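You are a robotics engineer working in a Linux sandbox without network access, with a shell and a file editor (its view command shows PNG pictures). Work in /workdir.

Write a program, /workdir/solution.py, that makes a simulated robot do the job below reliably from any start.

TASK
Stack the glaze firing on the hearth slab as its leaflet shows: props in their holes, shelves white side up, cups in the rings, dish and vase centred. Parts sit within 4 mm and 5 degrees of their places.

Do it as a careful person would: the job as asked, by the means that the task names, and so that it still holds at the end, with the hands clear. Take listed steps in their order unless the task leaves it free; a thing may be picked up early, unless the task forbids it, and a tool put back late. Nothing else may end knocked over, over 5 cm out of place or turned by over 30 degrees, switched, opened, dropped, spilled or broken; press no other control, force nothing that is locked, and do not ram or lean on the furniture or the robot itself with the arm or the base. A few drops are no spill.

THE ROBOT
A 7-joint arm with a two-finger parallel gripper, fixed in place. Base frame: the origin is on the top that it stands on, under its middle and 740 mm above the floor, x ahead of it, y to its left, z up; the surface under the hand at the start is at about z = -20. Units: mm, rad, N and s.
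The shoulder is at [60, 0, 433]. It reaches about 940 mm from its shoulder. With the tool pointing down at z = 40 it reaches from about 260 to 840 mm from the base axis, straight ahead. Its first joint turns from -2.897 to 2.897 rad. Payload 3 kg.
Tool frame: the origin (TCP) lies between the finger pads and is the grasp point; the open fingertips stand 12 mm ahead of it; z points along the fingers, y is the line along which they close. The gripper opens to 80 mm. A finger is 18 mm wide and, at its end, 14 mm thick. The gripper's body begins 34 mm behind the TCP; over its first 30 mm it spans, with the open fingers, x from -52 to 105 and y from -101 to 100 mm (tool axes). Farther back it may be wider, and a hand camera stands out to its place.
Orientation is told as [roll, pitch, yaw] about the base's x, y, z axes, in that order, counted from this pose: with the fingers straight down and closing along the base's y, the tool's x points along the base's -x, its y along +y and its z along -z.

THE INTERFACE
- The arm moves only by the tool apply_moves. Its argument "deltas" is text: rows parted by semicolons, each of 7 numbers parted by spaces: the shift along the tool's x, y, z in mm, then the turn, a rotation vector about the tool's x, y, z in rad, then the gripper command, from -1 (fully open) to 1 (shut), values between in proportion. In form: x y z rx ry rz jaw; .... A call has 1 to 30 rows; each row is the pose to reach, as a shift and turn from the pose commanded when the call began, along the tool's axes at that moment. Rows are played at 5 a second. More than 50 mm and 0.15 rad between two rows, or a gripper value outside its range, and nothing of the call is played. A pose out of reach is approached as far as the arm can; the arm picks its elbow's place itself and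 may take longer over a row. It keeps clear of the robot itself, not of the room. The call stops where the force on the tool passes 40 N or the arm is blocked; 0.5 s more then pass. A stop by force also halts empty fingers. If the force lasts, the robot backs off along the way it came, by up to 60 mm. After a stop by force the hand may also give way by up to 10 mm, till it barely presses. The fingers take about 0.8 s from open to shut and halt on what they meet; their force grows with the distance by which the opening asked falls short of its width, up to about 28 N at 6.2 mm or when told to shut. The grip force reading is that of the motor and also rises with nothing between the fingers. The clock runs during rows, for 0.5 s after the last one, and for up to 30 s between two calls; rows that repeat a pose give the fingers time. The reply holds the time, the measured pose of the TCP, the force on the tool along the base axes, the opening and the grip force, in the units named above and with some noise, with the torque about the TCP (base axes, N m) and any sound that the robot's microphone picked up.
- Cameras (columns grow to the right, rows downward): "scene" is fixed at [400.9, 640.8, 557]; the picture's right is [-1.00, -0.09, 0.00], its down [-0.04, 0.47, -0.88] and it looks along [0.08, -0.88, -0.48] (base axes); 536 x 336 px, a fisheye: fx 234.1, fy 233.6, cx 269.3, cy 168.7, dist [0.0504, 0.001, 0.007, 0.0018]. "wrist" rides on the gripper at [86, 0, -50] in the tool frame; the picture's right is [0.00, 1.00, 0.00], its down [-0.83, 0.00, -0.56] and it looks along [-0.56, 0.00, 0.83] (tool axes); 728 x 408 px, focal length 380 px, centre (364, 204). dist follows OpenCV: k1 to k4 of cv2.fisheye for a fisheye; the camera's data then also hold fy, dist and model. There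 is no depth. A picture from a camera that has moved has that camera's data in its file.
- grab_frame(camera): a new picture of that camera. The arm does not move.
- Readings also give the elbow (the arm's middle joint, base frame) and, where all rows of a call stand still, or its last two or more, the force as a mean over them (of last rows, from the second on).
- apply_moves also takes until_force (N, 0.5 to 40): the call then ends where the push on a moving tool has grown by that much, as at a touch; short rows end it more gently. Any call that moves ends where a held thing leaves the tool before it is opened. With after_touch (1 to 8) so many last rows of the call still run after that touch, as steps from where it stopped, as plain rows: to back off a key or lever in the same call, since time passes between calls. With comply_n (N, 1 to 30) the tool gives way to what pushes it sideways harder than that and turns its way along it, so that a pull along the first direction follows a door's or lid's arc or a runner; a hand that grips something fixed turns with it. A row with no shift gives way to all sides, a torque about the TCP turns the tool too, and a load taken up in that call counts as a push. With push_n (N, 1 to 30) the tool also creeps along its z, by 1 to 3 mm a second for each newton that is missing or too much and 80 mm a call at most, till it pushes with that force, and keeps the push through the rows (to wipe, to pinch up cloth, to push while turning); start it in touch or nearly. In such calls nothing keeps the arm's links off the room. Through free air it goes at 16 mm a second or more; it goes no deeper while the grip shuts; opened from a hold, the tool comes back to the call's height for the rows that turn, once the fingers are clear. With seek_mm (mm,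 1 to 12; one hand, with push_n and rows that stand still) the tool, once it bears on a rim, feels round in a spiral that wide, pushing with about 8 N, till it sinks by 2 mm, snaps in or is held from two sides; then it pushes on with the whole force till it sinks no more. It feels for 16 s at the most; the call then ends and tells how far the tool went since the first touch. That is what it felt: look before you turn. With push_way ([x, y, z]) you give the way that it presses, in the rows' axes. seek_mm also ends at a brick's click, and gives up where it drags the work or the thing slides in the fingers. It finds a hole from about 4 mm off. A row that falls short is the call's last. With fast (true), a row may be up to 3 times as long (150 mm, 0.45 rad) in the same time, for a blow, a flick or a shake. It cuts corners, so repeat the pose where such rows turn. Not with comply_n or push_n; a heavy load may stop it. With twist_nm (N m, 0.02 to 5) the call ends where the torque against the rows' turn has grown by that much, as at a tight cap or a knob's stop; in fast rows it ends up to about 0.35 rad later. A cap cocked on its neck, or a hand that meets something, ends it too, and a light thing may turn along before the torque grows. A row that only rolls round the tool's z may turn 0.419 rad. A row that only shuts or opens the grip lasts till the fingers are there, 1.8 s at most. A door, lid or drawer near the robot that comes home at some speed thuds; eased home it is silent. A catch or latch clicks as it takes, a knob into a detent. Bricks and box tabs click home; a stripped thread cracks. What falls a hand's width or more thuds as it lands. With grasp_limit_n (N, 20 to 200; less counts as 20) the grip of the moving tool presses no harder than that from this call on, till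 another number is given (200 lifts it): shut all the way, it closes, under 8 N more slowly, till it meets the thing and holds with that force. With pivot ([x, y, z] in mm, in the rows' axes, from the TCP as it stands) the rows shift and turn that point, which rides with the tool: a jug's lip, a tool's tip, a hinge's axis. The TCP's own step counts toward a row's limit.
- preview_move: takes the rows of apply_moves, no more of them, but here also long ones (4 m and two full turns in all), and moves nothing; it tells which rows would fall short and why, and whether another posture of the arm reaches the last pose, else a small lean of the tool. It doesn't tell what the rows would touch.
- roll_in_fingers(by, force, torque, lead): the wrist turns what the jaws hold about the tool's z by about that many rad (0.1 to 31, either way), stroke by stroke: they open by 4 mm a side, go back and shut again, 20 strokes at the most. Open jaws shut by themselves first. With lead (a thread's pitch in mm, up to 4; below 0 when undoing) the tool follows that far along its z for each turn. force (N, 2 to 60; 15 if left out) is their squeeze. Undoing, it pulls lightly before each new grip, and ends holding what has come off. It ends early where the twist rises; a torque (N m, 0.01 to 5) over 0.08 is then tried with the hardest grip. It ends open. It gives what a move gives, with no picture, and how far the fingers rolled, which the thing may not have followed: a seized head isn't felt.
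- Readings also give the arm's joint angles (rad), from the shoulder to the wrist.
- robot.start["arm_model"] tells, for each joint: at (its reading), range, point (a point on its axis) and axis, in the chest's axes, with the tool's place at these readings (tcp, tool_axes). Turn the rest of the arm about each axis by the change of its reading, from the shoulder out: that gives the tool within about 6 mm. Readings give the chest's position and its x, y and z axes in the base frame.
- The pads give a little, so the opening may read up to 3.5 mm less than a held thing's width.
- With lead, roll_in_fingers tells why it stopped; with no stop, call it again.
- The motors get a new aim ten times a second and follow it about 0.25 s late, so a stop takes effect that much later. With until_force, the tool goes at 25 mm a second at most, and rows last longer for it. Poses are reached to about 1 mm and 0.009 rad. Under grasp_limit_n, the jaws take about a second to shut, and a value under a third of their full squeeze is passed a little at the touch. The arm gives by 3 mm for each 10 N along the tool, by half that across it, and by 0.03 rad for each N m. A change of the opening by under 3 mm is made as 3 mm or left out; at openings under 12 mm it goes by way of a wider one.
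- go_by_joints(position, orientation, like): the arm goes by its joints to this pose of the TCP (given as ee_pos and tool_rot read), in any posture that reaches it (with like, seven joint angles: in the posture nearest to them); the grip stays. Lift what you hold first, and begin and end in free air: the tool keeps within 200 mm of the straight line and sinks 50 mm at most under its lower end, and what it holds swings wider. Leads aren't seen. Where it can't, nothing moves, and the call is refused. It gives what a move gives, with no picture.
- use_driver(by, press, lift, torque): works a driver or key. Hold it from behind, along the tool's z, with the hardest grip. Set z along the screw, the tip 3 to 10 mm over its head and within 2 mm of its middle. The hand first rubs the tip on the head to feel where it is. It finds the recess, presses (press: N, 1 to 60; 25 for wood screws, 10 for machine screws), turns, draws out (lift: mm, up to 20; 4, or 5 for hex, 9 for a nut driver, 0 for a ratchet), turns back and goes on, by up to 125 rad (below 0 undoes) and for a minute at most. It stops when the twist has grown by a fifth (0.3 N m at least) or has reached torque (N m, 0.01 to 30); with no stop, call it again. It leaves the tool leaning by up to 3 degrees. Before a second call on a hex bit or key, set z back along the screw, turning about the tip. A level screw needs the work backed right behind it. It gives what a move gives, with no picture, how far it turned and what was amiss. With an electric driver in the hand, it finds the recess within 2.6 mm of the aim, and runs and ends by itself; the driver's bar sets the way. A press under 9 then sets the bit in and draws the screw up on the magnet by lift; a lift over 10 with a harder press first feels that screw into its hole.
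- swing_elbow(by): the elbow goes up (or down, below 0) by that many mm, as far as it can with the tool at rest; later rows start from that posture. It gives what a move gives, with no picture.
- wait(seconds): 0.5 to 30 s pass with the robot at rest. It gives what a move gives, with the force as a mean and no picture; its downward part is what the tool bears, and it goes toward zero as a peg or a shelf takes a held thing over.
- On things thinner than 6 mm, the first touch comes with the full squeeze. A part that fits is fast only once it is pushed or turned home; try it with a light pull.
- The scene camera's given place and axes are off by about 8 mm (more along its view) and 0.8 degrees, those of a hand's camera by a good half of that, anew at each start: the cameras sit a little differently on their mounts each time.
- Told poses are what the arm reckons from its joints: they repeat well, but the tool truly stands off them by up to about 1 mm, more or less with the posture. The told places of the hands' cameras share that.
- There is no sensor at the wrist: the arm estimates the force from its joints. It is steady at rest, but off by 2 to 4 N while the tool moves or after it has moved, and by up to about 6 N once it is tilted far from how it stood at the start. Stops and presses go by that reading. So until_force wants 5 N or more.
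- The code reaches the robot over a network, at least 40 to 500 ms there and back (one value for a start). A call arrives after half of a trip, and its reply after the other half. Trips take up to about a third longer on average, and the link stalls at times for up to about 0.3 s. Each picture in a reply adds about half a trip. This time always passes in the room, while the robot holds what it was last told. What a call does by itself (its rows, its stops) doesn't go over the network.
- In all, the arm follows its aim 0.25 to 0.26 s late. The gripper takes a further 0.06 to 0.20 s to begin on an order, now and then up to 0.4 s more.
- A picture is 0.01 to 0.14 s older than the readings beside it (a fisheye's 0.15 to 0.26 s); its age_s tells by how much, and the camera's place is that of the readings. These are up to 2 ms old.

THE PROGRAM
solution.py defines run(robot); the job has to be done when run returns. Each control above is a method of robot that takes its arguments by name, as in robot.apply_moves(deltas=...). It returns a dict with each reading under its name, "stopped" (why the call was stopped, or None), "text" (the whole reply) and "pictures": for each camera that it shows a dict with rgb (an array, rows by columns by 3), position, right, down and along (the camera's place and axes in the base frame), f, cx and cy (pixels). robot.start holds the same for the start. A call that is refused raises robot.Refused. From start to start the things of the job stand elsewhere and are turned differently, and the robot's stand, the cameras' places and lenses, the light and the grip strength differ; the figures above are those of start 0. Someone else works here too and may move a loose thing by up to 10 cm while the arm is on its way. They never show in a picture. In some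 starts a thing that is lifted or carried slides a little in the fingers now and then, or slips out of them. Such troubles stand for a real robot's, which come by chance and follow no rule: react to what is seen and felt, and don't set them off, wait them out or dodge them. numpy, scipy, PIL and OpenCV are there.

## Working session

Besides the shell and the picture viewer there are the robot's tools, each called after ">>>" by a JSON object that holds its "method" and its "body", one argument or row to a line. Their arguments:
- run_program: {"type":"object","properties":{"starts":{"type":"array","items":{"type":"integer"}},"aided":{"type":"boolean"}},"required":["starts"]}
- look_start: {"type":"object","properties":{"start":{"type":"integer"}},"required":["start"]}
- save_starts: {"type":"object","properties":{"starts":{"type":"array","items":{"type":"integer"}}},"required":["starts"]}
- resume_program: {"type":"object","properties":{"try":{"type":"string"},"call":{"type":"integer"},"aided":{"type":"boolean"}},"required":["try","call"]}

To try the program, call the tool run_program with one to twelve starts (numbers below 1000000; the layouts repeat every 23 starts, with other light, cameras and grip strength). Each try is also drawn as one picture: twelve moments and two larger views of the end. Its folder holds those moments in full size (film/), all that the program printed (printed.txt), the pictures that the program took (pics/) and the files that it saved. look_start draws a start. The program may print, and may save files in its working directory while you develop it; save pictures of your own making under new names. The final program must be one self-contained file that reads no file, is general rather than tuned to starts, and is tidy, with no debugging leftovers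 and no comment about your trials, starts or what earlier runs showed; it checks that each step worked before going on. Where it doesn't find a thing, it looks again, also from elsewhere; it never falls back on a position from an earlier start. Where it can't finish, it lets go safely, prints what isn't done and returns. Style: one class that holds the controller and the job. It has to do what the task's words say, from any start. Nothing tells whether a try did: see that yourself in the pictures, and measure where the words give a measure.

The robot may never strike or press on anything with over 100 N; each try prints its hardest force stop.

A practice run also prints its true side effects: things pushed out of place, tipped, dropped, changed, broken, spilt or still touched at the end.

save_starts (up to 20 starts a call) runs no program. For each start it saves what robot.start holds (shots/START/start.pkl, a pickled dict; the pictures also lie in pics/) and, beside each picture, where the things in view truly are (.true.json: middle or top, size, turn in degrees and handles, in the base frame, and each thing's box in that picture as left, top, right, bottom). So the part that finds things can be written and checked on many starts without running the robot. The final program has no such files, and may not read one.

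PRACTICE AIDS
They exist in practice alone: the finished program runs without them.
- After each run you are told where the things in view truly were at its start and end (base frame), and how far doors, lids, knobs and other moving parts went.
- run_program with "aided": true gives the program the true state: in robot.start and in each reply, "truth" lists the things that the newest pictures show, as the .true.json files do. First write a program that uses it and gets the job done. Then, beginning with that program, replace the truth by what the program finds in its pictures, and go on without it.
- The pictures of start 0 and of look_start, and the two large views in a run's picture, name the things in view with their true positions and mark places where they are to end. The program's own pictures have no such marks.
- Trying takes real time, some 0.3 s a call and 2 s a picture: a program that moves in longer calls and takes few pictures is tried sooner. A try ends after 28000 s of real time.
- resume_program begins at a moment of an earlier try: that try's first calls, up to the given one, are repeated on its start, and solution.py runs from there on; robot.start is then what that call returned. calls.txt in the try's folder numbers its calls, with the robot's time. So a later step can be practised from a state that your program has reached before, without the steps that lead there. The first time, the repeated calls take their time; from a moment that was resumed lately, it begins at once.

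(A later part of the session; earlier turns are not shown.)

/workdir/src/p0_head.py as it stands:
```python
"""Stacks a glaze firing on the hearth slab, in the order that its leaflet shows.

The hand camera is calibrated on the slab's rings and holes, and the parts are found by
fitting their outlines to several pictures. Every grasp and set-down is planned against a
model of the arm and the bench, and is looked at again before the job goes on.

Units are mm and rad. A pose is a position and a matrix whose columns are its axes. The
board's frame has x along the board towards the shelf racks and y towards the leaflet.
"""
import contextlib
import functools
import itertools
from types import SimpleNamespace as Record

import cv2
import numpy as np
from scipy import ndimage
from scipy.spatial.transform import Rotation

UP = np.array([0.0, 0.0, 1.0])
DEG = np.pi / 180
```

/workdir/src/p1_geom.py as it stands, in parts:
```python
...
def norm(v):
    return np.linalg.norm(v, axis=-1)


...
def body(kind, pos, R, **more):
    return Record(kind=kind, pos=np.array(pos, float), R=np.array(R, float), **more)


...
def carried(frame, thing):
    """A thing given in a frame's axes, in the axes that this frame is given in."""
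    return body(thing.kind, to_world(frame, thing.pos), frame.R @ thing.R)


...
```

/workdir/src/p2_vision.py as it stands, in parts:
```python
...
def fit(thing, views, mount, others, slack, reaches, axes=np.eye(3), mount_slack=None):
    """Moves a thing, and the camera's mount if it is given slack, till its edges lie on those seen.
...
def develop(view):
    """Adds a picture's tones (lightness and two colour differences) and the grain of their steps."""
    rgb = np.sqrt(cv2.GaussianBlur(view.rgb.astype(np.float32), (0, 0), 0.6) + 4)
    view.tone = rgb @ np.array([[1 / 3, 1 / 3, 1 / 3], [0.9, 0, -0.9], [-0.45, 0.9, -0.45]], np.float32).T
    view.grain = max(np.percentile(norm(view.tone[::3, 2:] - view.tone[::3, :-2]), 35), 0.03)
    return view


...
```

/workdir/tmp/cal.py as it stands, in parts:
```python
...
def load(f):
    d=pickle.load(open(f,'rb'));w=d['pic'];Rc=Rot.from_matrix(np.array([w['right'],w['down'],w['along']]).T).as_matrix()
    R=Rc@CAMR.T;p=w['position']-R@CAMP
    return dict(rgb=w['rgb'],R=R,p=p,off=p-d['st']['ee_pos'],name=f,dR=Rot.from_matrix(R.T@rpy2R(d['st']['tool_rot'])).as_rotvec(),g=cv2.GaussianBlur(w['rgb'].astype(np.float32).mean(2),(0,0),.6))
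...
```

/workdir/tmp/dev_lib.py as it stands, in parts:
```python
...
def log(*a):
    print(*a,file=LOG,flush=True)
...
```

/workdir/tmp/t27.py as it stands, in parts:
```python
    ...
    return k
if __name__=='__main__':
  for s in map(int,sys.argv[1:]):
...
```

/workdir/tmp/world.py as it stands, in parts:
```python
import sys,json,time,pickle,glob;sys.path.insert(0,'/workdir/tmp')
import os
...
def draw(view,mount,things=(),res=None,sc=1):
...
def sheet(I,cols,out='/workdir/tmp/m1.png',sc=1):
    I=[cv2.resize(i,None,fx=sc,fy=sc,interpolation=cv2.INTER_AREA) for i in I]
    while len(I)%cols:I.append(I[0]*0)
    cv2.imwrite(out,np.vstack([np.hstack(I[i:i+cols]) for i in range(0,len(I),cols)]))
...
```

```bash
cd /workdir && cat > tmp/lg.sh <<'EOF'
#!/bin/sh
# usage: lg.sh run start : compact outline
grep -n -E "choose_move|^ *! |STATE|stock|< (lower|confirm)|REFUSED" runs/$1_start$2/log.txt | sed -e 's/np.float[0-9]*//g' | cut -c1-${3:-200}
EOF
chmod +x tmp/lg.sh; tmp/lg.sh 016 3 | head -70
```

```text
63:   stock slab slab[538.6 325.2  17. ][-0.  0.  1.] placed [] missing {}
77:STATE 56 cpu 16
78:    . choose_move move tall[479.1 462.7  31. ][0. 0. 1.] -> tall[493.3 280.   52. ][0. 0. 1.] cost 0.3 lean 0 1.5s
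124:< confirm True
125:STATE 79 cpu 17
126:    . choose_move move tall[599.5 468.1  31. ][0. 0. 1.] -> tall[600.4 308.6  52. ][0. 0. 1.] cost 0.4 lean 0 3.0s
175:< confirm True
176:STATE 102 cpu 21
177:    . choose_move move tall[353.8 525.8  31. ][0. 0. 1.] -> tall[522.1 387.1  52. ][0. 0. 1.] cost 0.8 lean 10 1.4s
229:< confirm True
230:STATE 125 cpu 23
231:    . choose_move move cup[452.9 194.4  12.5][0. 0. 1.] -> cup[494.2 337.2  37.5][0. 0. 1.] cost 0.5 lean 0 1.2s
289:< confirm True
290:STATE 151 cpu 24
291:    . choose_move move cup[714.9 281.8  12.5][0. 0. 1.] -> cup[550.5 280.8  37.5][0. 0. 1.] cost 0.6 lean 0 3.1s
352:< confirm True
353:STATE 177 cpu 28
354:    . choose_move move cup[656.7 108.   12.5][0. 0. 1.] -> cup[571.2 357.7  37.5][0. 0. 1.] cost 0.8 lean 0 2.9s
363: ! take Setback('the cup is not where it was')
380:   stock slab slab[538.6 325.2  17. ][-0.  0.  1.] placed [('tall', '[ 1.1  0.2 -0. ]t0'), ('tall', '[ 1.5  0.8 -0. ]t0'), ('tall', '[0.4 0.7 0. ]t0'), ('cup', '[0.7 0.6 0.5]t0'), ('cup', '[1.5 0.
389:STATE 193 cpu 33
390:    . choose_move move cup[659.7 203.9  12.5][0. 0. 1.] -> cup[571.2 357.7  37.5][0. 0. 1.] cost 0.5 lean 0 1.9s
458:   stock slab slab[538.6 325.2  17. ][-0.  0.  1.] placed [('tall', '[ 1.2  0.1 -0. ]t0'), ('tall', '[ 1.4  0.5 -0. ]t0'), ('tall', '[ 0.6  0.7 -0. ]t0'), ('cup', '[0.9 0.7 0.5]t0'), ('cup', '[1.4
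466:STATE 225 cpu 37
467:    . choose_move move shelf[242.3 432.9  71.1][0.7  0.7  0.17] -> shelf[538.6 325.2  92. ][0. 0. 1.] cost 5.7 lean 90 0.6s
538:   stock slab slab[538.6 325.2  17. ][-0.  0.  1.] placed [('tall', '[ 1.2  0.1 -0. ]t0'), ('tall', '[ 1.4  0.5 -0. ]t0'), ('tall', '[ 0.6  0.7 -0. ]t0'), ('cup', '[0.9 0.7 0.5]t0'), ('cup', '[1.4
545:STATE 259 cpu 39
546:    . choose_move move short[547.1 578.3  -6. ][ 0.73  0.68 -0.06] -> short[493.4 278.9 119.5][0. 0. 1.] cost 3.3 lean 70 6.1s
594:< confirm True
595:STATE 283 cpu 45
596:    . choose_move move short[280.9 621.4  18.5][0. 0. 1.] -> short[600.3 307.9 119.5][0. 0. 1.] cost 0.5 lean 0 3.8s
649:< confirm True
650:STATE 309 cpu 50
651:    . choose_move move short[342.9 746.4  -6.4][-0.71  0.71  0.  ] -> short[521.7 386.  119.5][0. 0. 1.] cost 6.3 lean 60 1.0s
706:< confirm True
707:STATE 334 cpu 51
708:    . choose_move move dish[767.5 180.9   7. ][0. 0. 1.] -> dish[538.5 324.3 112. ][0. 0. 1.] cost 1.2 lean 0 3.6s
775:   stock slab slab[538.6 325.2  17. ][-0.  0.  1.] placed [('tall', '[ 1.2  0.1 -0. ]t0'), ('tall', '[ 1.4  0.5 -0. ]t0'), ('tall', '[ 0.6  0.7 -0. ]t0'), ('cup', '[0.9 0.7 0.5]t0'), ('cup', '[1.4
795:   stock slab slab[538.6 325.2  17. ][-0.  0.  1.] placed [('tall', '[ 1.2  0.1 -0. ]t0'), ('tall', '[ 1.4  0.5 -0. ]t0'), ('tall', '[ 0.6  0.7 -0. ]t0'), ('cup', '[0.9 0.7 0.5]t0'), ('cup', '[1.4
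803:STATE 379 cpu 57
804:    . choose_move move dish[539.3 324.  112.4][0. 0. 1.] -> dish[605.7 116.6   7.1][0. 0. 1.] cost 1.0 lean 10 3.4s
855:   stock slab slab[538.6 325.2  17. ][-0.  0.  1.] placed [('tall', '[ 1.3 -0.4 -0. ]t0'), ('tall', '[ 1.4  0.5 -0. ]t0'), ('tall', '[ 0.6  0.7 -0. ]t0'), ('cup', '[0.9 0.7 0.5]t0'), ('cup', '[1.4
859:STATE 411 cpu 62
860:    . choose_move move dish[605.4 117.    7. ][0. 0. 1.] -> dish[538.6 324.2 112. ][0. 0. 1.] cost 0.6 lean 0 1.3s
923:   stock slab slab[538.6 325.2  17. ][-0.  0.  1.] placed [('tall', '[ 1.3 -0.4 -0. ]t0'), ('tall', '[ 1.4  0.5 -0. ]t0'), ('tall', '[ 0.6  0.7 -0. ]t0'), ('cup', '[0.9 0.7 0.5]t0'), ('cup', '[1.4
931:STATE 443 cpu 64
932:    . choose_move move dish[539.  324.8 111.4][0. 0. 1.] -> dish[605.7 116.6   7.1][0. 0. 1.] cost 1.2 lean 10 3.6s
983:   stock slab slab[538.6 325.2  17. ][-0.  0.  1.] placed [('tall', '[ 1.3 -0.2 -0. ]t0'), ('tall', '[ 1.4  0.5 -0. ]t0'), ('tall', '[ 0.6  0.7 -0. ]t0'), ('cup', '[0.9 0.7 0.5]t0'), ('cup', '[1.4
987:STATE 475 cpu 69
988:    . choose_move move dish[605.8 117.1   7. ][0. 0. 1.] -> dish[538.8 324.1 112. ][0. 0. 1.] cost 0.6 lean 0 1.5s
1051:   stock slab slab[538.6 325.2  17. ][-0.  0.  1.] placed [('tall', '[ 1.3 -0.2 -0. ]t0'), ('tall', '[ 1.4  0.5 -0. ]t0'), ('tall', '[ 0.6  0.7 -0. ]t0'), ('cup', '[0.9 0.7 0.5]t0'), ('cup', '[1.
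1059:STATE 507 cpu 72
1060:    . choose_move move dish[539.9 324.9 111.3][0. 0. 1.] -> dish[605.7 116.6   7.1][0. 0. 1.] cost 0.9 lean 10 3.3s
1111:   stock slab slab[538.6 325.2  17. ][-0.  0.  1.] placed [('tall', '[ 1.1 -0.3 -0. ]t0'), ('tall', '[ 1.4  0.5 -0. ]t0'), ('tall', '[ 0.6  0.7 -0. ]t0'), ('cup', '[0.9 0.7 0.5]t0'), ('cup', '[1.
1131:   stock slab slab[538.6 325.2  17. ][-0.  0.  1.] placed [('tall', '[ 1.1 -0.3 -0. ]t0'), ('tall', '[ 1.4  0.5 -0. ]t0'), ('tall', '[ 0.6  0.7 -0. ]t0'), ('cup', '[0.9 0.7 0.5]t0'), ('cup', '[1.
1139:STATE 548 cpu 77
1140:    . choose_move move short[522.  386.6 121. ][0. 0. 1.] -> short[351.3 371.3  18.4][0. 0. 1.] cost 0.3 lean 0 11.9s
1192:   stock slab slab[538.6 325.2  17. ][-0.  0.  1.] placed [('tall', '[ 1.9  0.3 -0. ]t0'), ('tall', '[ 1.4  0.5 -0. ]t0'), ('tall', '[ 0.8  0.8 -0. ]t0'), ('cup', '[0.9 1.  0.5]t0'), ('cup', '[1.
1208:   stock slab slab[538.6 325.2  17. ][-0.  0.  1.] placed [('tall', '[ 1.9  0.3 -0. ]t0'), ('tall', '[ 1.4  0.5 -0. ]t0'), ('tall', '[ 0.8  0.8 -0. ]t0'), ('cup', '[0.9 1.  0.5]t0'), ('cup', '[1.
1224:   stock slab slab[538.6 325.2  17. ][-0.  0.  1.] placed [('tall', '[ 1.9  0.3 -0. ]t0'), ('tall', '[ 1.4  0.5 -0. ]t0'), ('tall', '[ 0.8  0.8 -0. ]t0'), ('cup', '[0.9 1.  0.5]t0'), ('cup', '[1.
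1229:STATE 599 cpu 94
1230:    . choose_move move short[350.3 371.4  18.5][0. 0. 1.] -> short[522.  386.5 119.5][0. 0. 1.] cost 0.4 lean 0 0.6s
1285:< confirm True
1286:STATE 624 cpu 95
1287:    . choose_move move dish[606.1 116.8   7. ][0. 0. 1.] -> dish[538.8 324.8 112. ][0. 0. 1.] cost 0.7 lean 0 1.6s
1351:   stock slab slab[538.6 325.2  17. ][-0.  0.  1.] placed [('tall', '[ 1.9  0.3 -0. ]t0'), ('tall', '[ 1.4  0.5 -0. ]t0'), ('tall', '[ 0.8  0.8 -0. ]t0'), ('cup', '[0.9 1.  0.5]t0'), ('cup', '[1.
1359:STATE 657 cpu 98
1360:    . choose_move move dish[538.7 325.2 112.2][0. 0. 1.] -> dish[605.7 116.6   7.1][0. 0. 1.] cost 1.2 lean 10 3.5s
1411:   stock slab slab[538.6 325.2  17. ][-0.  0.  1.] placed [('tall', '[ 1.4 -0.2 -0. ]t0'), ('tall', '[ 1.4  0.5 -0. ]t0'), ('tall', '[ 0.8  0.8 -0. ]t0'), ('cup', '[0.9 1.  0.5]t0'), ('cup', '[1.
1415:STATE 689 cpu 103
```

```bash
cd /workdir && sed -n 775,803p runs/016_start3/log.txt | grep -v "#\|pic" | sed -e "s/'//g" | cut -c1-420; grep -n "stock" runs/016_start3/log.txt | tail -4 | sed -e "s/'//g" | cut -c60-460
```

```text
   stock slab slab[538.6 325.2  17. ][-0.  0.  1.] placed [(tall, [ 1.2  0.1 -0. ]t0), (tall, [ 1.4  0.5 -0. ]t0), (tall, [ 0.6  0.7 -0. ]t0), (cup, [0.9 0.7 0.5]t0), (cup, [1.4 0.5 0.5]t0), (cup, [0.7 0.8 0.5]t0)] missing {}
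      shelf[302.7 491.7  74. ][0.7  0.7  0.17] s0.90 True [ 0.7 -0.3  3. ]t80
      vase[711.5  17.5  33. ][0. 0. 1.] s0.90 False [0.5 0.5 0. ]t0
      dish[539.3 324.  112.4][0. 0. 1.] s0.83 True [ 0.3 -0.   0.4]t0
      short[521.7 386.7 119.9][0. 0. 1.] s0.93 True [ 0.7  0.7 -0.1]t180
      short[600.5 307.9 119.9][0. 0. 1.] s0.94 True [ 0.5 -0.1 -0.1]t0
      short[492.9 278.7 119.9][0. 0. 1.] s0.94 True [ 0.9 -0.3 -0.1]t180
      shelf[538.4 324.4  91. ][0.02 0.02 1.  ] s0.77 True [ 0.4  0.4 -1. ]t0
  > look_round [711.49  17.54  33.  ]
  < look_round [v84 v85 v86]
    . match slab [ 0.8 -0.8 -0. ] n10 s1.00 ?
   stock slab slab[538.6 325.2  17. ][-0.  0.  1.] placed [(tall, [ 1.2  0.1 -0. ]t0), (tall, [ 1.4  0.5 -0. ]t0), (tall, [ 0.6  0.7 -0. ]t0), (cup, [0.9 0.7 0.5]t0), (cup, [1.4 0.5 0.5]t0), (cup, [0.7 0.8 0.5]t0)] missing {}
      shelf[302.7 491.7  74. ][0.7  0.7  0.17] s0.90 True [ 0.7 -0.3  3. ]t80
      vase[711.7  17.3  33. ][0. 0. 1.] s0.92 True [0.7 0.3 0. ]t0
      dish[539.3 324.  112.4][0. 0. 1.] s0.83 True [ 0.3 -0.   0.4]t0
      short[521.7 386.7 119.9][0. 0. 1.] s0.93 True [ 0.7  0.7 -0.1]t180
      short[600.5 307.9 119.9][0. 0. 1.] s0.94 True [ 0.5 -0.1 -0.1]t0
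      short[492.9 278.7 119.9][0. 0. 1.] s0.94 True [ 0.9 -0.3 -0.1]t180
      shelf[538.4 324.4  91. ][0.02 0.02 1.  ] s0.77 True [ 0.4  0.4 -1. ]t0
STATE 379 cpu 57
ced [(tall, [ 1.5 -0.3 -0. ]t0), (tall, [ 1.4  0.5 -0. ]t0), (tall, [ 1.3 -0.1 -0. ]t0), (cup, [1.2 1.  0.5]t0), (cup, [1.6 0.4 0.5]t0), (cup, [ 0.7 -0.2  0.5]t0), (shelf, [ 1.1  0.4 -0.6]t0), (short, [ 1.2  0.1 -1.1]t180), (short, [ 1.   0.7 -1.1]t0), (short, [ 0.9  0.1 -1.1]t180)] missing {}
ced [(tall, [ 1.5 -0.3 -0. ]t0), (tall, [ 1.4  0.5 -0. ]t0), (tall, [ 1.3 -0.1 -0. ]t0), (cup, [1.2 1.  0.5]t0), (cup, [1.6 0.4 0.5]t0), (cup, [ 0.7 -0.2  0.5]t0)] missing {}
ced [(tall, [ 1.5 -0.3 -0. ]t0), (tall, [ 1.4  0.5 -0. ]t0), (tall, [ 1.3 -0.1 -0. ]t0), (cup, [1.2 1.  0.5]t0), (cup, [1.6 1.  0.5]t0), (cup, [ 0.7 -0.2  0.5]t0), (shelf, [ 1.1  0.5 -0.6]t0), (short, [ 1.2  0.1 -1. ]t180), (short, [ 1.2  0.5 -1. ]t0), (short, [ 1.  0. -1.]t180)] missing {}
ced [(tall, [ 1.5 -0.3 -0. ]t0), (tall, [ 1.4  0.5 -0. ]t0), (tall, [ 1.3 -0.1 -0. ]t0), (cup, [1.2 1.  0.5]t0), (cup, [0.6 1.  0.5]t0), (cup, [ 0.7 -0.2  0.5]t0)] missing {}
```

```bash
cd /workdir && tmp/lg.sh 016 9 130| grep -v "stock\|STATE" | head -50; tmp/lg.sh 016 7 130| grep -v "stock\|STATE" | head -32
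```

```text
78:    . choose_move move tall[511.2 500.2  31. ][0. 0. 1.] -> tall[491.3 279.6  52. ][0. 0. 1.] cost 0.3 lean 0 3.6s
124:< confirm True
126:    . choose_move move tall[393.3 478.3  31. ][0. 0. 1.] -> tall[598.4 308.3  52. ][0. 0. 1.] cost 0.2 lean 0 0.4s
175:< confirm True
177:    . choose_move move tall[384.8 554.6  33. ][0. 0. 1.] -> tall[520.  386.7  52. ][0. 0. 1.] cost 0.3 lean 0 0.8s
229:< confirm True
231:    . choose_move move cup[598.  474.2  12.5][0. 0. 1.] -> cup[492.1 336.7  37.5][0. 0. 1.] cost 0.8 lean 0 7.1s
288:< confirm True
290:    . choose_move move cup[764.7 255.3  12.5][0. 0. 1.] -> cup[548.5 280.4  37.5][0. 0. 1.] cost 0.9 lean 0 6.1s
350:< confirm True
352:    . choose_move move cup[656.   11.2  12.5][0. 0. 1.] -> cup[569.1 357.4  37.5][0. 0. 1.] cost 0.6 lean 0 1.5s
454:    . choose_move move shelf[240.4 432.   71. ][0.7  0.69 0.17] -> shelf[536.6 324.8  92. ][0. 0. 1.] cost 5.7 lean 90 0.6s
534:    . choose_move move short[682.4 393.3  18.5][0. 0. 1.] -> short[491.3 279.3 119.5][0. 0. 1.] cost 0.7 lean 0 3.0s
581:< confirm True
583:    . choose_move move short[351.2 525.1  18.5][0. 0. 1.] -> short[598.4 307.9 119.5][0. 0. 1.] cost 0.5 lean 10 0.8s
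633:< confirm True
635:    . choose_move move short[360.2 702.3  18.5][0. 0. 1.] -> short[520.1 386.4 119.5][0. 0. 1.] cost 0.6 lean 0 2.6s
687:< confirm True
689:    . choose_move move dish[735.9 134.9   7. ][0. 0. 1.] -> dish[536.6 324.5 112. ][0. 0. 1.] cost 0.7 lean 0 1.6s
802:    . choose_move move dish[534.6 324.7 111.6][0. 0. 1.] -> dish[603.8 116.3   7. ][0. 0. 1.] cost 1.2 lean 10 4.1s
874:    . choose_move move dish[605.2 117.2   7. ][0. 0. 1.] -> dish[536.6 325.  112. ][0. 0. 1.] cost 0.8 lean 0 2.1s
947:    . choose_move move dish[535.5 325.3 112.2][0. 0. 1.] -> dish[603.8 116.3   7. ][0. 0. 1.] cost 1.0 lean 10 3.6s
1023:    . choose_move move dish[604.5 116.7   7. ][0. 0. 1.] -> dish[536.6 324.6 112. ][0. 0. 1.] cost 0.5 lean 0 0.8s
1115:    . choose_move move dish[535.1 324.8 108.2][0. 0. 1.] -> dish[603.8 116.3   7. ][0. 0. 1.] cost 1.4 lean 10 3.8s
1123: ! take Setback('the dish is not where it was')
1169:    . choose_move move dish[536.3 325.  110.4][0. 0. 1.] -> dish[603.8 116.3   7. ][0. 0. 1.] cost 1.4 lean 10 4.4s
1240:    . choose_move move dish[604.3 116.5   7. ][0. 0. 1.] -> dish[536.  325.4 112. ][0. 0. 1.] cost 0.6 lean 0 1.4s
1333:    . choose_move move dish[535.3 326.1 109.5][0. 0. 1.] -> dish[603.8 116.3   7. ][0. 0. 1.] cost 0.9 lean 10 3.5s
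1389:    . choose_move move dish[604.7 116.4   7. ][0. 0. 1.] -> dish[535.9 325.3 112. ][0. 0. 1.] cost 0.5 lean 0 1.1s
1481:    . choose_move move dish[536.3 325.4 108.8][0. 0. 1.] -> dish[603.8 116.3   7. ][0. 0. 1.] cost 1.4 lean 10 3.6s
1497: ! take Setback('the dish is not between the fingers')
1543:    . choose_move move dish[536.  324.9 112.4][0.02 0.   1.  ] -> dish[603.8 116.3   7. ][0. 0. 1.] cost 1.3 lean 10 3.4s
1614:    . choose_move move dish[604.3 115.9   7. ][0. 0. 1.] -> dish[536.1 325.1 112. ][0. 0. 1.] cost 0.7 lean 0 1.7s
1707:    . choose_move move dish[536.6 325.8 108.2][0. 0. 1.] -> dish[603.8 116.3   7. ][0. 0. 1.] cost 1.4 lean 0 3.3s
1807:    . choose_move move short[520.2 386.9 117.6][0. 0. 1.] -> short[349.2 370.7  18.6][0. 0. 1.] cost 0.3 lean 0 11.4s
1864:    . choose_move move short[348.6 370.3  18.5][0. 0. 1.] -> short[520.5 386.2 119.5][0. 0. 1.] cost 0.4 lean 0 0.5s
1917:< confirm True
1919:    . choose_move move dish[604.9 116.3   7. ][0. 0. 1.] -> dish[537.2 324.5 112. ][0. 0. 1.] cost 0.3 lean 0 0.4s
2012:    . choose_move move dish[536.4 326.2 108.4][0. 0. 1.] -> dish[603.8 116.3   7. ][0. 0. 1.] cost 1.3 lean 0 3.2s
2083:    . choose_move move dish[604.8 117.    7. ][0. 0. 1.] -> dish[536.2 325.5 112. ][0. 0. 1.] cost 0.6 lean 0 1.2s
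2176:    . choose_move move dish[536.8 325.6 108.8][0. 0. 1.] -> dish[603.8 116.3   7. ][0. 0. 1.] cost 1.4 lean 10 3.3s
2275:    . choose_move move short[521.1 387.7 117.4][0. 0. 1.] -> short[349.2 370.7  18.6][0. 0. 1.] cost 0.3 lean 0 10.9s
2332:    . choose_move move short[349.1 369.4  18.5][0. 0. 1.] -> short[520.7 386.4 119.5][0. 0. 1.] cost 0.4 lean 0 0.6s
2385:< confirm True
2387:    . choose_move move dish[603.9 117.8   7. ][0. 0. 1.] -> dish[537.7 324.7 112. ][0. 0. 1.] cost 0.3 lean 0 0.5s
2460:    . choose_move move dish[536.6 325.2 109.9][0. 0. 1.] -> dish[603.8 116.3   7. ][0. 0. 1.] cost 1.0 lean 10 3.5s
2531:    . choose_move move dish[603.  116.5   7. ][0. 0. 1.] -> dish[536.5 324.4 112. ][0. 0. 1.] cost 0.8 lean 0 2.0s
2604:    . choose_move move dish[536.  324.3 111.9][0. 0. 1.] -> dish[603.8 116.3   7. ][0. 0. 1.] cost 1.2 lean 10 3.6s
2638: < lower touch
2651: < lower touch
78:    . choose_move move tall[546.2 612.5  -7. ][0.69 0.73 0.01] -> tall[527.7 244.3  52. ][0. 0. 1.] cost 3.6 lean 70 7.6s
126:< confirm True
128:    . choose_move move tall[645.  398.4  31. ][0. 0. 1.] -> tall[634.7 273.   52. ][0. 0. 1.] cost 0.4 lean 0 3.2s
178:< confirm True
180:    . choose_move move tall[618.  467.7  31. ][0. 0. 1.] -> tall[556.3 351.4  52. ][0. 0. 1.] cost 0.3 lean 0 2.4s
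232:< confirm True
234:    . choose_move move cup[708.6 368.7  12.5][0. 0. 1.] -> cup[528.5 301.5  37.5][0. 0. 1.] cost 0.6 lean 0 3.3s
290:< confirm True
292:    . choose_move move cup[767.2  96.8  12.5][0. 0. 1.] -> cup[584.8 245.1  37.5][0. 0. 1.] cost 0.7 lean 0 4.2s
353:< confirm True
355:    . choose_move move cup[861.1 204.7  12.5][0. 0. 1.] -> cup[605.4 322.1  37.5][0. 0. 1.] cost 2.9 lean 20 3.1s
454:    . choose_move move shelf[276.9 396.9  71.1][0.7  0.7  0.17] -> shelf[572.9 289.6  92. ][0. 0. 1.] cost 5.6 lean 90 0.6s
570:    . choose_move move short[373.  494.   17.9][-0.45 -0.47  0.76] -> short[527.8 243.9 119.5][0. 0. 1.] cost 4.4 lean 70 11.2
619:< confirm True
621:    . choose_move move short[358.3 697.5  -6.8][-0.75  0.66  0.01] -> short[634.6 273.6 119.5][0. 0. 1.] cost 3.9 lean 70 3.0s
673:< confirm True
675:    . choose_move move short[745.8 323.6  18.5][0. 0. 1.] -> short[555.4 351.2 119.5][0. 0. 1.] cost 0.6 lean 0 1.6s
730:< confirm True
732:    . choose_move move dish[603.7  77.3   7. ][0. 0. 1.] -> dish[572.6 289.6 112. ][0. 0. 1.] cost 0.6 lean 0 1.1s
780: < lower touch
851:    . choose_move move dish[574.  290.6 112. ][0. 0. 1.] -> dish[640.2  81.    7.1][0. 0. 1.] cost 1.0 lean 10 3.9s
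907:    . choose_move move dish[640.6  80.2   7. ][0. 0. 1.] -> dish[572.1 290.3 112. ][0. 0. 1.] cost 0.4 lean 0 0.9s
979:    . choose_move move dish[572.3 291.4 110.7][0. 0. 1.] -> dish[640.2  81.    7.1][0. 0. 1.] cost 0.9 lean 10 3.7s
1035:    . choose_move move dish[640.7  81.    7. ][0. 0. 1.] -> dish[572.3 290.2 112. ][0. 0. 1.] cost 0.4 lean 0 0.7s
1107:    . choose_move move dish[572.5 290.5 110.6][0. 0. 1.] -> dish[640.2  81.    7.1][0. 0. 1.] cost 1.1 lean 10 3.9s
1163:    . choose_move move dish[641.   81.8   7. ][0. 0. 1.] -> dish[572.4 290.7 112. ][0. 0. 1.] cost 0.4 lean 0 0.5s
1235:    . choose_move move dish[573.1 290.9 110. ][0. 0. 1.] -> dish[640.2  81.    7.1][0. 0. 1.] cost 1.0 lean 10 3.4s
1291:    . choose_move move dish[640.5  81.1   7. ][0. 0. 1.] -> dish[572.4 290.8 112. ][0. 0. 1.] cost 0.4 lean 0 0.4s
1363:    . choose_move move dish[572.6 290.6 110. ][0. 0. 1.] -> dish[640.2  81.    7.1][0. 0. 1.] cost 1.1 lean 10 3.4s
1419:    . choose_move move dish[640.7  81.7   7. ][0. 0. 1.] -> dish[572.1 290.3 112. ][0. 0. 1.] cost 0.4 lean 0 0.6s
1491:    . choose_move move dish[572.4 290.1 110.4][0. 0. 1.] -> dish[640.2  81.    7.1][0. 0. 1.] cost 1.1 lean 10 3.2s
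1546:    . choose_move move dish[641.3  80.9   7. ][0. 0. 1.] -> dish[572.2 290.5 112. ][0. 0. 1.] cost 0.4 lean 0 0.7s
```

```bash
cd /workdir && tail -75 runs/016_start13/log.txt | grep -v "wait\|pic v" | cut -c1-170
```

```text
    . fit_held fit short[600.2 307.3 133.4][ 0. -0.  1.] n51 s0.80 0.0s
   load short[ 1.3 -0.3  6.9][ 0.75 -0.01 -0.66] change [4.6  0.01] err [-7.8  7.3 10.4]t138
  > stack_shift v69
    . match shelf [-0.1 -0.7 -0.5] n161 s0.99 [ 0.3 -0.8 -0.5]t0
  < stack_shift [-0.08 -0.68 -0.  ]
      #291 t435.6 moves11 [604.8 303.6 136.7] w25.8 F [ 1.3 -0.5 -1.2] stopped in row 4: the force on the tool changed by as much as was asked; the commanded pose now lie
      #292 t437.0 moves4 [604.5 302.8 168.2] w25.8 F [ 2.2  0.  -3.8]   
 < lower touch
 > lower stand tool[608.5 111.6  22. ][-0.38  0.65 -0.66] q[ 0.04  1.05 -0.04  1.6   0.83  1.18  0.45] open37 False
      #293 t438.3 joints [637.8 209.8 158.2] w25.8 F [ 2.8  0.1 -3. ]  dq0.02 
      #294 t439.3 joints [608.  111.5  67. ] w25.8 F [ 2.4  1.  -2.6]  dq0.01 
    . fit_held fit short[605.3 116.6  63.5][ 0. -0.  1.] n50 s0.82 0.0s
   load short[ 1.3 -0.2  6.9][ 0.75 -0.01 -0.66] change [0.08 0.  ] err [-5.7  9.6 10.5]t138
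      #297 t442.6 moves7 [608.4 112.   31.8] w25.8 F [ 1.5  0.1 -2.1]   
    . fit_held fit short[605.5 116.8  28.4][-0. -0.  1.] n50 s0.81 0.0s
   load short[ 1.2 -0.2  7. ][ 0.76 -0.01 -0.66] change [0.14 0.  ] err [-5.5  9.8 10.4]t138
      #300 t445.1 moves8 [608.5 111.7  31.6] w25.8 F [ 1.8 -0.1 -0.9] stopped in row 3: the force on the tool changed by as much as was asked; the commanded pose now lies
      #301 t446.5 moves4 [609.  111.2  67.5] w25.8 F [ 2.6  0.4 -3.3]   
 < lower touch
 > lower stand tool[671.6  58.4  22.2][-0.37 -0.66 -0.66] q[ 0.29  1.3  -0.04  1.09 -0.53  1.45 -0.52] open37 False
      #302 t448.4 joints [628.6  94.6  84.2] w25.8 F [ 1.6  1.1 -3.2]  dq0.01 
      #303 t450.1 joints [672.1  58.3  67.3] w25.8 F [ 0.1 -1.9 -3.4]  dq0.01 
    . fit_held fit short[669.   53.2  63.6][ 0. -0.  1.] n49 s0.81 0.0s
   load short[ 1.1 -0.3  6.9][ 0.76 -0.01 -0.65] change [0.11 0.  ] err [-6.  -9.8 10.6]t138
      #306 t453.4 moves7 [671.   58.7  31.7] w25.8 F [ 0.4 -1.2 -3.2]   
    . fit_held fit short[668.7  53.   27.8][ 0. -0.  1.] n49 s0.80 0.0s
   load short[ 1.1 -0.2  7.1][ 0.76 -0.01 -0.66] change [0.15 0.  ] err [ -5.3 -10.    9.8]t138
      #309 t456.0 moves8 [672.1  58.3  31.7] w25.8 F [ 0.  -1.2 -3.4] stopped in row 4: the force on the tool changed by as much as was asked; the commanded pose now lies
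      #310 t457.4 moves4 [670.8  58.1  67.1] w25.8 F [ 0.5 -1.7 -2.9]   
 < lower touch
 > lower stand tool[673.  175.9  22.3][-0.49  0.57 -0.66] q[0.09 1.3  0.   1.09 0.68 1.39 0.61] open37 False
      #311 t459.3 joints [664.2 120.1  83.9] w25.8 F [ 2.  -1.2 -3.3]  dq0.02 
      #312 t461.0 joints [673.  176.2  67.6] w25.8 F [ 2.3 -0.4 -2.7]  dq0.01 
    . fit_held fit short[669.4 179.8  63.9][-0.  0.  1.] n50 s0.79 0.0s
   load short[ 1.1 -0.2  7. ][ 0.76 -0.01 -0.66] change [0.06 0.  ] err [-7.6  7.8  9.9]t138
      #315 t464.3 moves7 [672.6 175.7  31.5] w25.8 F [ 3.1 -2.  -3.7]   
    . fit_held fit short[668.6 180.1  28. ][-0.  0.  1.] n50 s0.80 0.0s
   load short[ 1.  -0.3  7.1][ 0.76 -0.01 -0.65] change [0.07 0.  ] err [-7.4  8.1 10. ]t138
      #318 t466.9 moves8 [673.4 176.   31.6] w25.8 F [ 2.6 -1.2 -1.7] stopped in row 4: the force on the tool changed by as much as was asked; the commanded pose now lies
      #319 t468.3 moves4 [672.  175.8  66.9] w25.8 F [ 1.5 -1.6 -3.8]   
 < lower touch
 > lower stand tool[732.8 110.6  22.4][-0.01  0.76 -0.65] q[-0.05  1.2   0.06  1.33  1.04  0.99  0.77] open37 False
      #320 t469.5 joints [730.3 152.3 114.4] w25.8 F [ 2.  -0.3 -1.6]  dq0.00 
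      #321 t470.6 joints [733.5 110.3  67.9] w25.8 F [ 1.4  0.9 -2.1]  dq0.00 
    . fit_held fit short[733.1 116.2  64.3][-0. -0.  1.] n49 s0.80 0.0s
   load short[ 1.1 -0.3  7. ][ 0.76 -0.01 -0.65] change [0.06 0.  ] err [ 0.1 11.2 10.3]t138
      #324 t474.7 moves7 [732.4 111.   31.5] w25.8 F [0.9 2.6 2.7]   
    . fit_held fit short[732.5 116.4  28. ][ 0. -0.  1.] n49 s0.80 0.0s
   load short[ 1.1 -0.3  7. ][ 0.76 -0.01 -0.65] change [0.01 0.  ] err [ 0.5 11.4 10. ]t138
      #327 t477.4 moves8 [732.5 110.5  31.5] w25.8 F [ 0.7 -0.3  1. ] stopped in row 4: the force on the tool changed by as much as was asked; the commanded pose now lies
      #328 t478.7 moves4 [732.  110.6  67.2] w25.8 F [ 1.5  1.1 -2.8]   
 < lower touch
 ! put Stuck('there is no way to set the short prop down')
> let_go
      #329 t481.2 moves30 [732.7 110.9  31.6] w25.8 F [ 2.  -0.5 -0.3] stopped in row 9: the force on the tool changed by as much as was asked; the commanded pose now lie
 > release 45.8
      #330 t482.2 moves1 [732.7 111.   31.5] w45.9 F [ 2.2 -0.3 -0.6]   
      #331 t483.4 moves3 [732.5  95.6  44.6] w45.9 F [ 0.9  0.8 -0.9]   
      #332 t484.6 moves3 [733.8  58.3  77. ] w45.9 F [ 0.9 -0.3 -0.1]   
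```

```bash
cd /workdir && n=$(grep -n "choose_move move short" runs/016_start13/log.txt | head -1 | cut -d: -f1); sed -n "$n,+48p" runs/016_start13/log.txt | grep -v "wait" | cut -c1-150
```

```text
    . choose_move move short[479.8 450.5   6.1][-0.71  0.7   0.01] -> short[600.4 307.9 119.5][0. 0. 1.] cost 4.5 lean 90 12.9s
> take move short[479.8 450.5   6.1][-0.71  0.7   0.01] -> short[600.4 307.9 119.5][0. 0. 1.] cost 4.5 lean 90
      #254 t388.0 moves1 [787.4  -9.4 223.8] w39.5 F [-0.4  0.2 -1.9]   
      #255 t389.9 joints [801.   47.7 308.6] w39.5 F [-0.9  0.2 -0.5]  dq0.04 
      #256 t393.7 joints [518.7 478.7 169.2] w39.5 F [-0.3  1.2 -1.7]  dq0.03 
      #257 t394.9 joints [470.5 458.1  80.2] w39.5 F [-0.5  0.1 -3.2]  dq0.02 
 > sighted_shift short[479.8 450.5   6.1][-0.71  0.7   0.01]
      pic v61
    . match short [-0.4 -0.3 -0.1] n76 s0.96 [ 0.5  0.2 -0. ]t90
 < sighted_shift [-0.37 -0.26 -0.11]
      #260 t400.2 moves12 [470.  460.7  10.7] w39.5 F [ 0.2 -1.1 -1.6]   
 > sighted_shift short[479.8 450.5   6.1][-0.71  0.7   0.01]
      pic v62
    . match short [-0.3 -0.7 -0.8] n48 s0.98 [ 0.5 -0.2 -0.7]t90
 < sighted_shift [-0.34 -0.71 -0.77]
      #263 t402.7 moves1 [469.9 460.6  10.4] w25.8 F [ 0.4 -1.  -1.6]   
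      #264 t403.9 moves3 [467.9 463.7  20.3] w25.8 F [-0.1 -0.5 -3.1]   
      #265 t405.5 moves4 [460.5 477.4  60.7] w25.8 F [-0.1  0.9 -1.8]   
> put move short[479.8 450.5   6.1][-0.71  0.7   0.01] -> short[600.4 307.9 119.5][0. 0. 1.] cost 4.5 lean 90 True
 > lower stand tool[602.1 304.3 133. ][-0.43  0.9  -0.  ] q[0.05 1.15 0.15 1.43 1.22 1.64 0.57] open37 True
      #266 t406.7 joints [494.2 516.  178.1] w25.8 F [ 0.4 -0.9 -1.1]  dq0.00 
      #267 t409.2 joints [625.5 333.3 271.3] w25.8 F [ 3.1  0.4 -3.3]  dq0.02 
      #268 t410.3 joints [601.9 304.4 178.1] w25.8 F [ 3.4 -1.3 -3.1]  dq0.01 
      pic v63
    . fit_held fit short[596.5 315.6 172.9][ 0.28 -0.6   0.75] n47 s0.91 0.3s
   load short[-5.2 -0.1 12.9][ 0.75 -0.01 -0.66] change [12.42  0.72] err [-2.5  6.6  8.9]t179
  > stack_shift v63
    . match shelf [ 0.  -1.2 -0.1] n81 s0.86 [ 0.4 -1.3 -0. ]t0
  < stack_shift [ 0.02 -1.02 -0.  ]
 < lower grip
 > lower stand tool[604.9 303.7 132. ][-0.54  0.52 -0.66] q[ 0.32  0.93 -0.01  1.5   0.76  1.3   0.65] open37 True
      #271 t413.4 joints [604.8 303.8 176.7] w25.8 F [ 2.   0.  -1.7]  dq0.02 
      pic v64
    . fit_held fit short[601.  307.5 165.1][-0. -0.  1.] n46 s0.91 0.0s
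   load short[-5.3 -0.2 12.7][ 0.75 -0.01 -0.66] change [0.3  0.01] err [-8.   7.5  2.1]t138
  > stack_shift v64
    . match shelf [-0.  -0.9 -0.3] n161 s1.00 [ 0.4 -0.9 -0.2]t0
  < stack_shift [-0.02 -0.79 -0.  ]
      #274 t416.7 moves7 [605.2 302.7 140.6] w25.8 F [ 2.1 -1.6 -3.3]   
      pic v65
    . fit_held fit short[601.  306.6 128.9][-0.01  0.    1.  ] n47 s0.88 0.0s
   load short[-5.3 -0.1 12.6][ 0.76 -0.01 -0.65] change [0.12 0.  ] err [-8.   7.6  1.9]t138
  > stack_shift v65
    . match shelf [-0.2 -0.8 -0.5] n161 s0.99 [ 0.2 -0.9 -0.5]t0
```

```bash
cd /workdir && cat > tmp/sv.py <<'EOF'
"""sv.py run start cols scale n n n... : montage of saved views with the known state drawn"""
import sys;sys.path.insert(0,'/workdir/tmp')
from world import *
def lv(run,s,n):
    d=pickle.load(open(f'/workdir/runs/{run}_start{s}/v{n:03d}.pkl','rb'))
    v=develop(Record(rgb=d['rgb'],tool=body('tool',d['pos'],d['R']),width=d['width'],f=d['f'],centre=np.array([363.5,203.5]),truth=d['truth'],n=n,st=Record(**d['state'])))
    return v
def known(v):
    T=[s.part for s in v.st.steps if s.part]+list(v.st.parts)
    if v.st.load:T.append(carried(v.tool,v.st.load))
    return T
if __name__=='__main__':
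    run,s,cols,sc=sys.argv[1],sys.argv[2],int(sys.argv[3]),float(sys.argv[4]);I=[]
    for a in sys.argv[5:]:
        v=lv(run,s,int(a.rstrip('r')));im=draw(v,v.st.mount,[] if a.endswith('r') else known(v),sc=1)
        cv2.putText(im,a,(5,20),0,.7,(0,255,255),2);I.append(im)
    sheet(I,cols,sc=sc)
EOF
python3 tmp/sv.py 016 13 2 1 62 63 64 63r
```

```text
(no output)
```

View /workdir/tmp/m1.png

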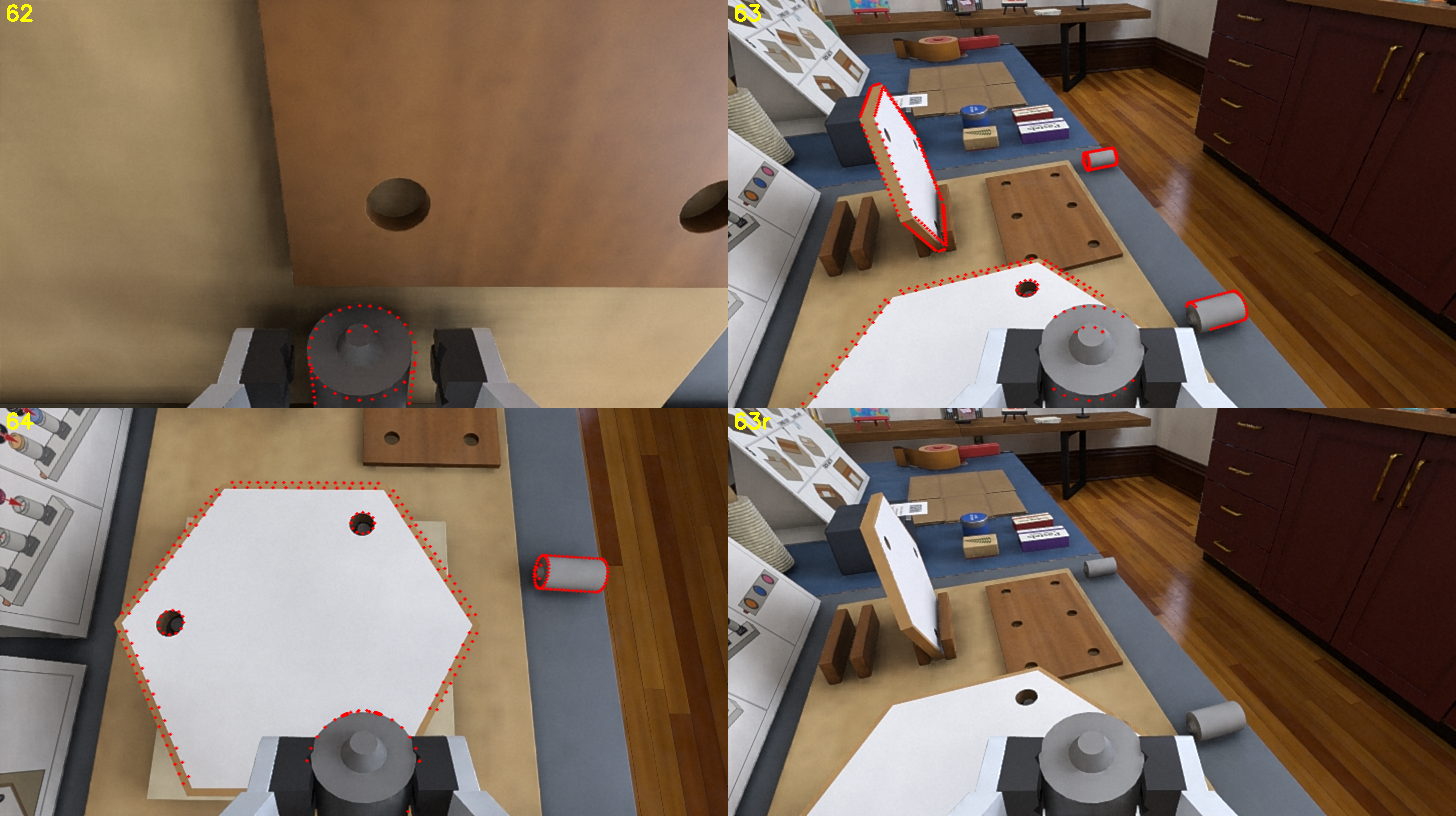

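```bash
cd /workdir && cat > tmp/t28.py <<'EOF'
import sys;sys.path.insert(0,'/workdir/tmp')
from sv import *
def tk(t):
    n=t['name']
    return 'shelf' if n=='kiln shelf' else n.split()[0] if 'prop' in n else n.split()[-1] if 'glazed' in n else None
def truth_of(v,p):
    T=[t for t in v.truth or [] if tk(t)==p.kind]
    return min(T,key=lambda t:norm(np.array(t['centre'])-p.pos)) if T else None
if __name__=='__main__':
  run=sys.argv[1]
  for s in sys.argv[2:]:
    prev=False;out=[]
    for n in range(len(glob.glob(f'runs/{run}_start{s}/v*.pkl'))):
        d=pickle.load(open(f'runs/{run}_start{s}/v{n:03d}.pkl','rb'));L=d['state']['load']
        if L and not prev:
            v=lv(run,s,n);w=carried(v.tool,L);t=truth_of(v,w)
            r=fit(w,[v],v.st.mount,[],np.array([0.7, 0.3, 0.7, 0.004, 0.008, 0.004]),(1.5,1),v.tool.R)
            e=np.array(t['centre'])-w.pos if t else np.zeros(3)*np.nan
            out.append('%d:%s %s t%s n%d/%.2f'%(n,L.kind[:2],np.round(e).astype(int),t and t['tilt']%180,r.count,r.share))
        prev=bool(L)
    print(s,' | '.join(out[:17]))
EOF
export OMP_NUM_THREADS=1; python3 tmp/t28.py 016 1 3 7 9 13 2>&1 | sed 's/  */ /g'
```

```text
1 23:ta [ 0 -1 1] t0 n19/1.00 | 28:ta [0 0 1] t0 n36/0.98 | 33:ta [0 0 0] t1 n36/1.00 | 38:cu [ 0 -1 -1] t90 n45/0.94 | 48:cu [ 1 -1 -1] t1 n47/0.98 | 59:cu [1 0 0] t90 n71/0.90 | 66:cu [ 1 0 -1] t2 n47/1.00 | 83:cu [ 0 -1 0] t0 n34/0.96 | 88:cu [ 1 -2 -2] t1 n35/0.94 | 93:cu [ 1 -1 0] t1 n38/1.00 | 109:sh [0 0 1] t9 n20/1.00 | 119:sh [0 0 1] t178 n8/1.00 | 124:sh [1 1 0] t0 n40/0.95 | 129:sh [1 0 1] t0 n27/0.90 | 134:di [1 0 0] t0 n37/0.81 | 141:sh [3 0 0] t0 n26/0.88 | 148:va [ 1 -1 0] t0 n55/1.00
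3 21:ta [-1 0 0] t0 n44/1.00 | 26:ta [0 0 0] t0 n43/1.00 | 31:ta [-1 0 0] t0 n37/1.00 | 36:cu [-2 0 -1] t0 n52/0.96 | 41:cu [-1 -1 -1] t0 n51/0.95 | 50:cu [ 0 0 -1] t1 n50/0.98 | 57:sh [-1 -1 0] t9 n32/1.00 | 64:sh [-1 -1 1] t179 n22/0.91 | 69:sh [-1 0 0] t0 n30/0.93 | 74:sh [ 0 -1 0] t0 n47/0.97 | 79:di [-1 -2 -1] t0 n49/0.88 | 89:di [-1 1 0] t1 n42/0.99 | 96:di [-1 -1 -1] t0 n51/0.98 | 103:di [-2 0 -1] t0 n41/0.80 | 110:di [-1 0 -1] t0 n51/0.98 | 117:di [-2 1 0] t0 n41/1.00 | 127:sh [-1 1 0] t0 n30/1.00
7 21:ta [ 0 -1 0] t179 n18/0.94 | 26:ta [0 0 0] t0 n36/1.00 | 31:ta [ 1 0 -1] t0 n36/1.00 | 36:cu [ 0 0 -1] t0 n34/1.00 | 41:cu [ 1 0 -2] t0 n36/1.00 | 46:cu [ 1 0 -1] t0 n43/0.66 | 56:sh [-1 0 1] t9 n26/1.00 | 69:sh [1 1 1] t1 n51/0.96 | 74:sh [0 0 0] t179 n18/1.00 | 79:sh [1 0 0] t0 n21/1.00 | 84:di [ 2 0 -1] t0 n28/0.59 | 96:di [-1 0 -1] t0 n54/1.00 | 103:di [ 0 2 -1] t1 n35/1.00 | 110:di [ 0 -1 1] t0 n49/1.00 | 117:di [ 1 0 -1] t0 n29/1.00 | 124:di [-1 -1 1] t0 n53/1.00 | 131:di [ 0 1 -1] t0 n28/1.00
9 21:ta [1 1 0] t0 n44/1.00 | 26:ta [ 1 1 -1] t0 n44/1.00 | 31:ta [1 1 0] t1 n44/0.80 | 36:cu [ 0 1 -1] t0 n59/0.95 | 41:cu [2 1 0] t0 n60/0.97 | 46:cu [1 0 0] t0 n60/0.97 | 56:sh [1 2 1] t10 n36/1.00 | 63:sh [0 1 0] t0 n30/1.00 | 68:sh [0 0 0] t0 n32/0.99 | 73:sh [1 1 1] t0 n30/1.00 | 78:di [ 0 1 -1] t0 n53/1.00 | 91:di [2 1 0] t0 n52/0.97 | 101:di [ 1 2 -1] t0 n56/0.98 | 108:di [ 1 1 -1] t0 n66/0.97 | 118:di [ 1 1 -1] t0 n55/1.00 | 135:di [0 0 1] t0 n65/0.92 | 145:di [ 0 1 -1] t0 n55/1.00
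13 21:ta [-1 1 1] t179 n42/0.98 | 26:ta [ 0 0 -1] t179 n24/0.96 | 31:ta [-1 0 0] t1 n44/1.00 | 36:cu [-1 1 -1] t0 n56/0.96 | 41:cu [-1 -1 -1] t0 n54/1.00 | 46:cu [-1 0 -1] t0 n56/1.00 | 53:sh [-1 1 0] t9 n34/0.97 | 63:sh [-1 1 0] t179 n20/0.71
```

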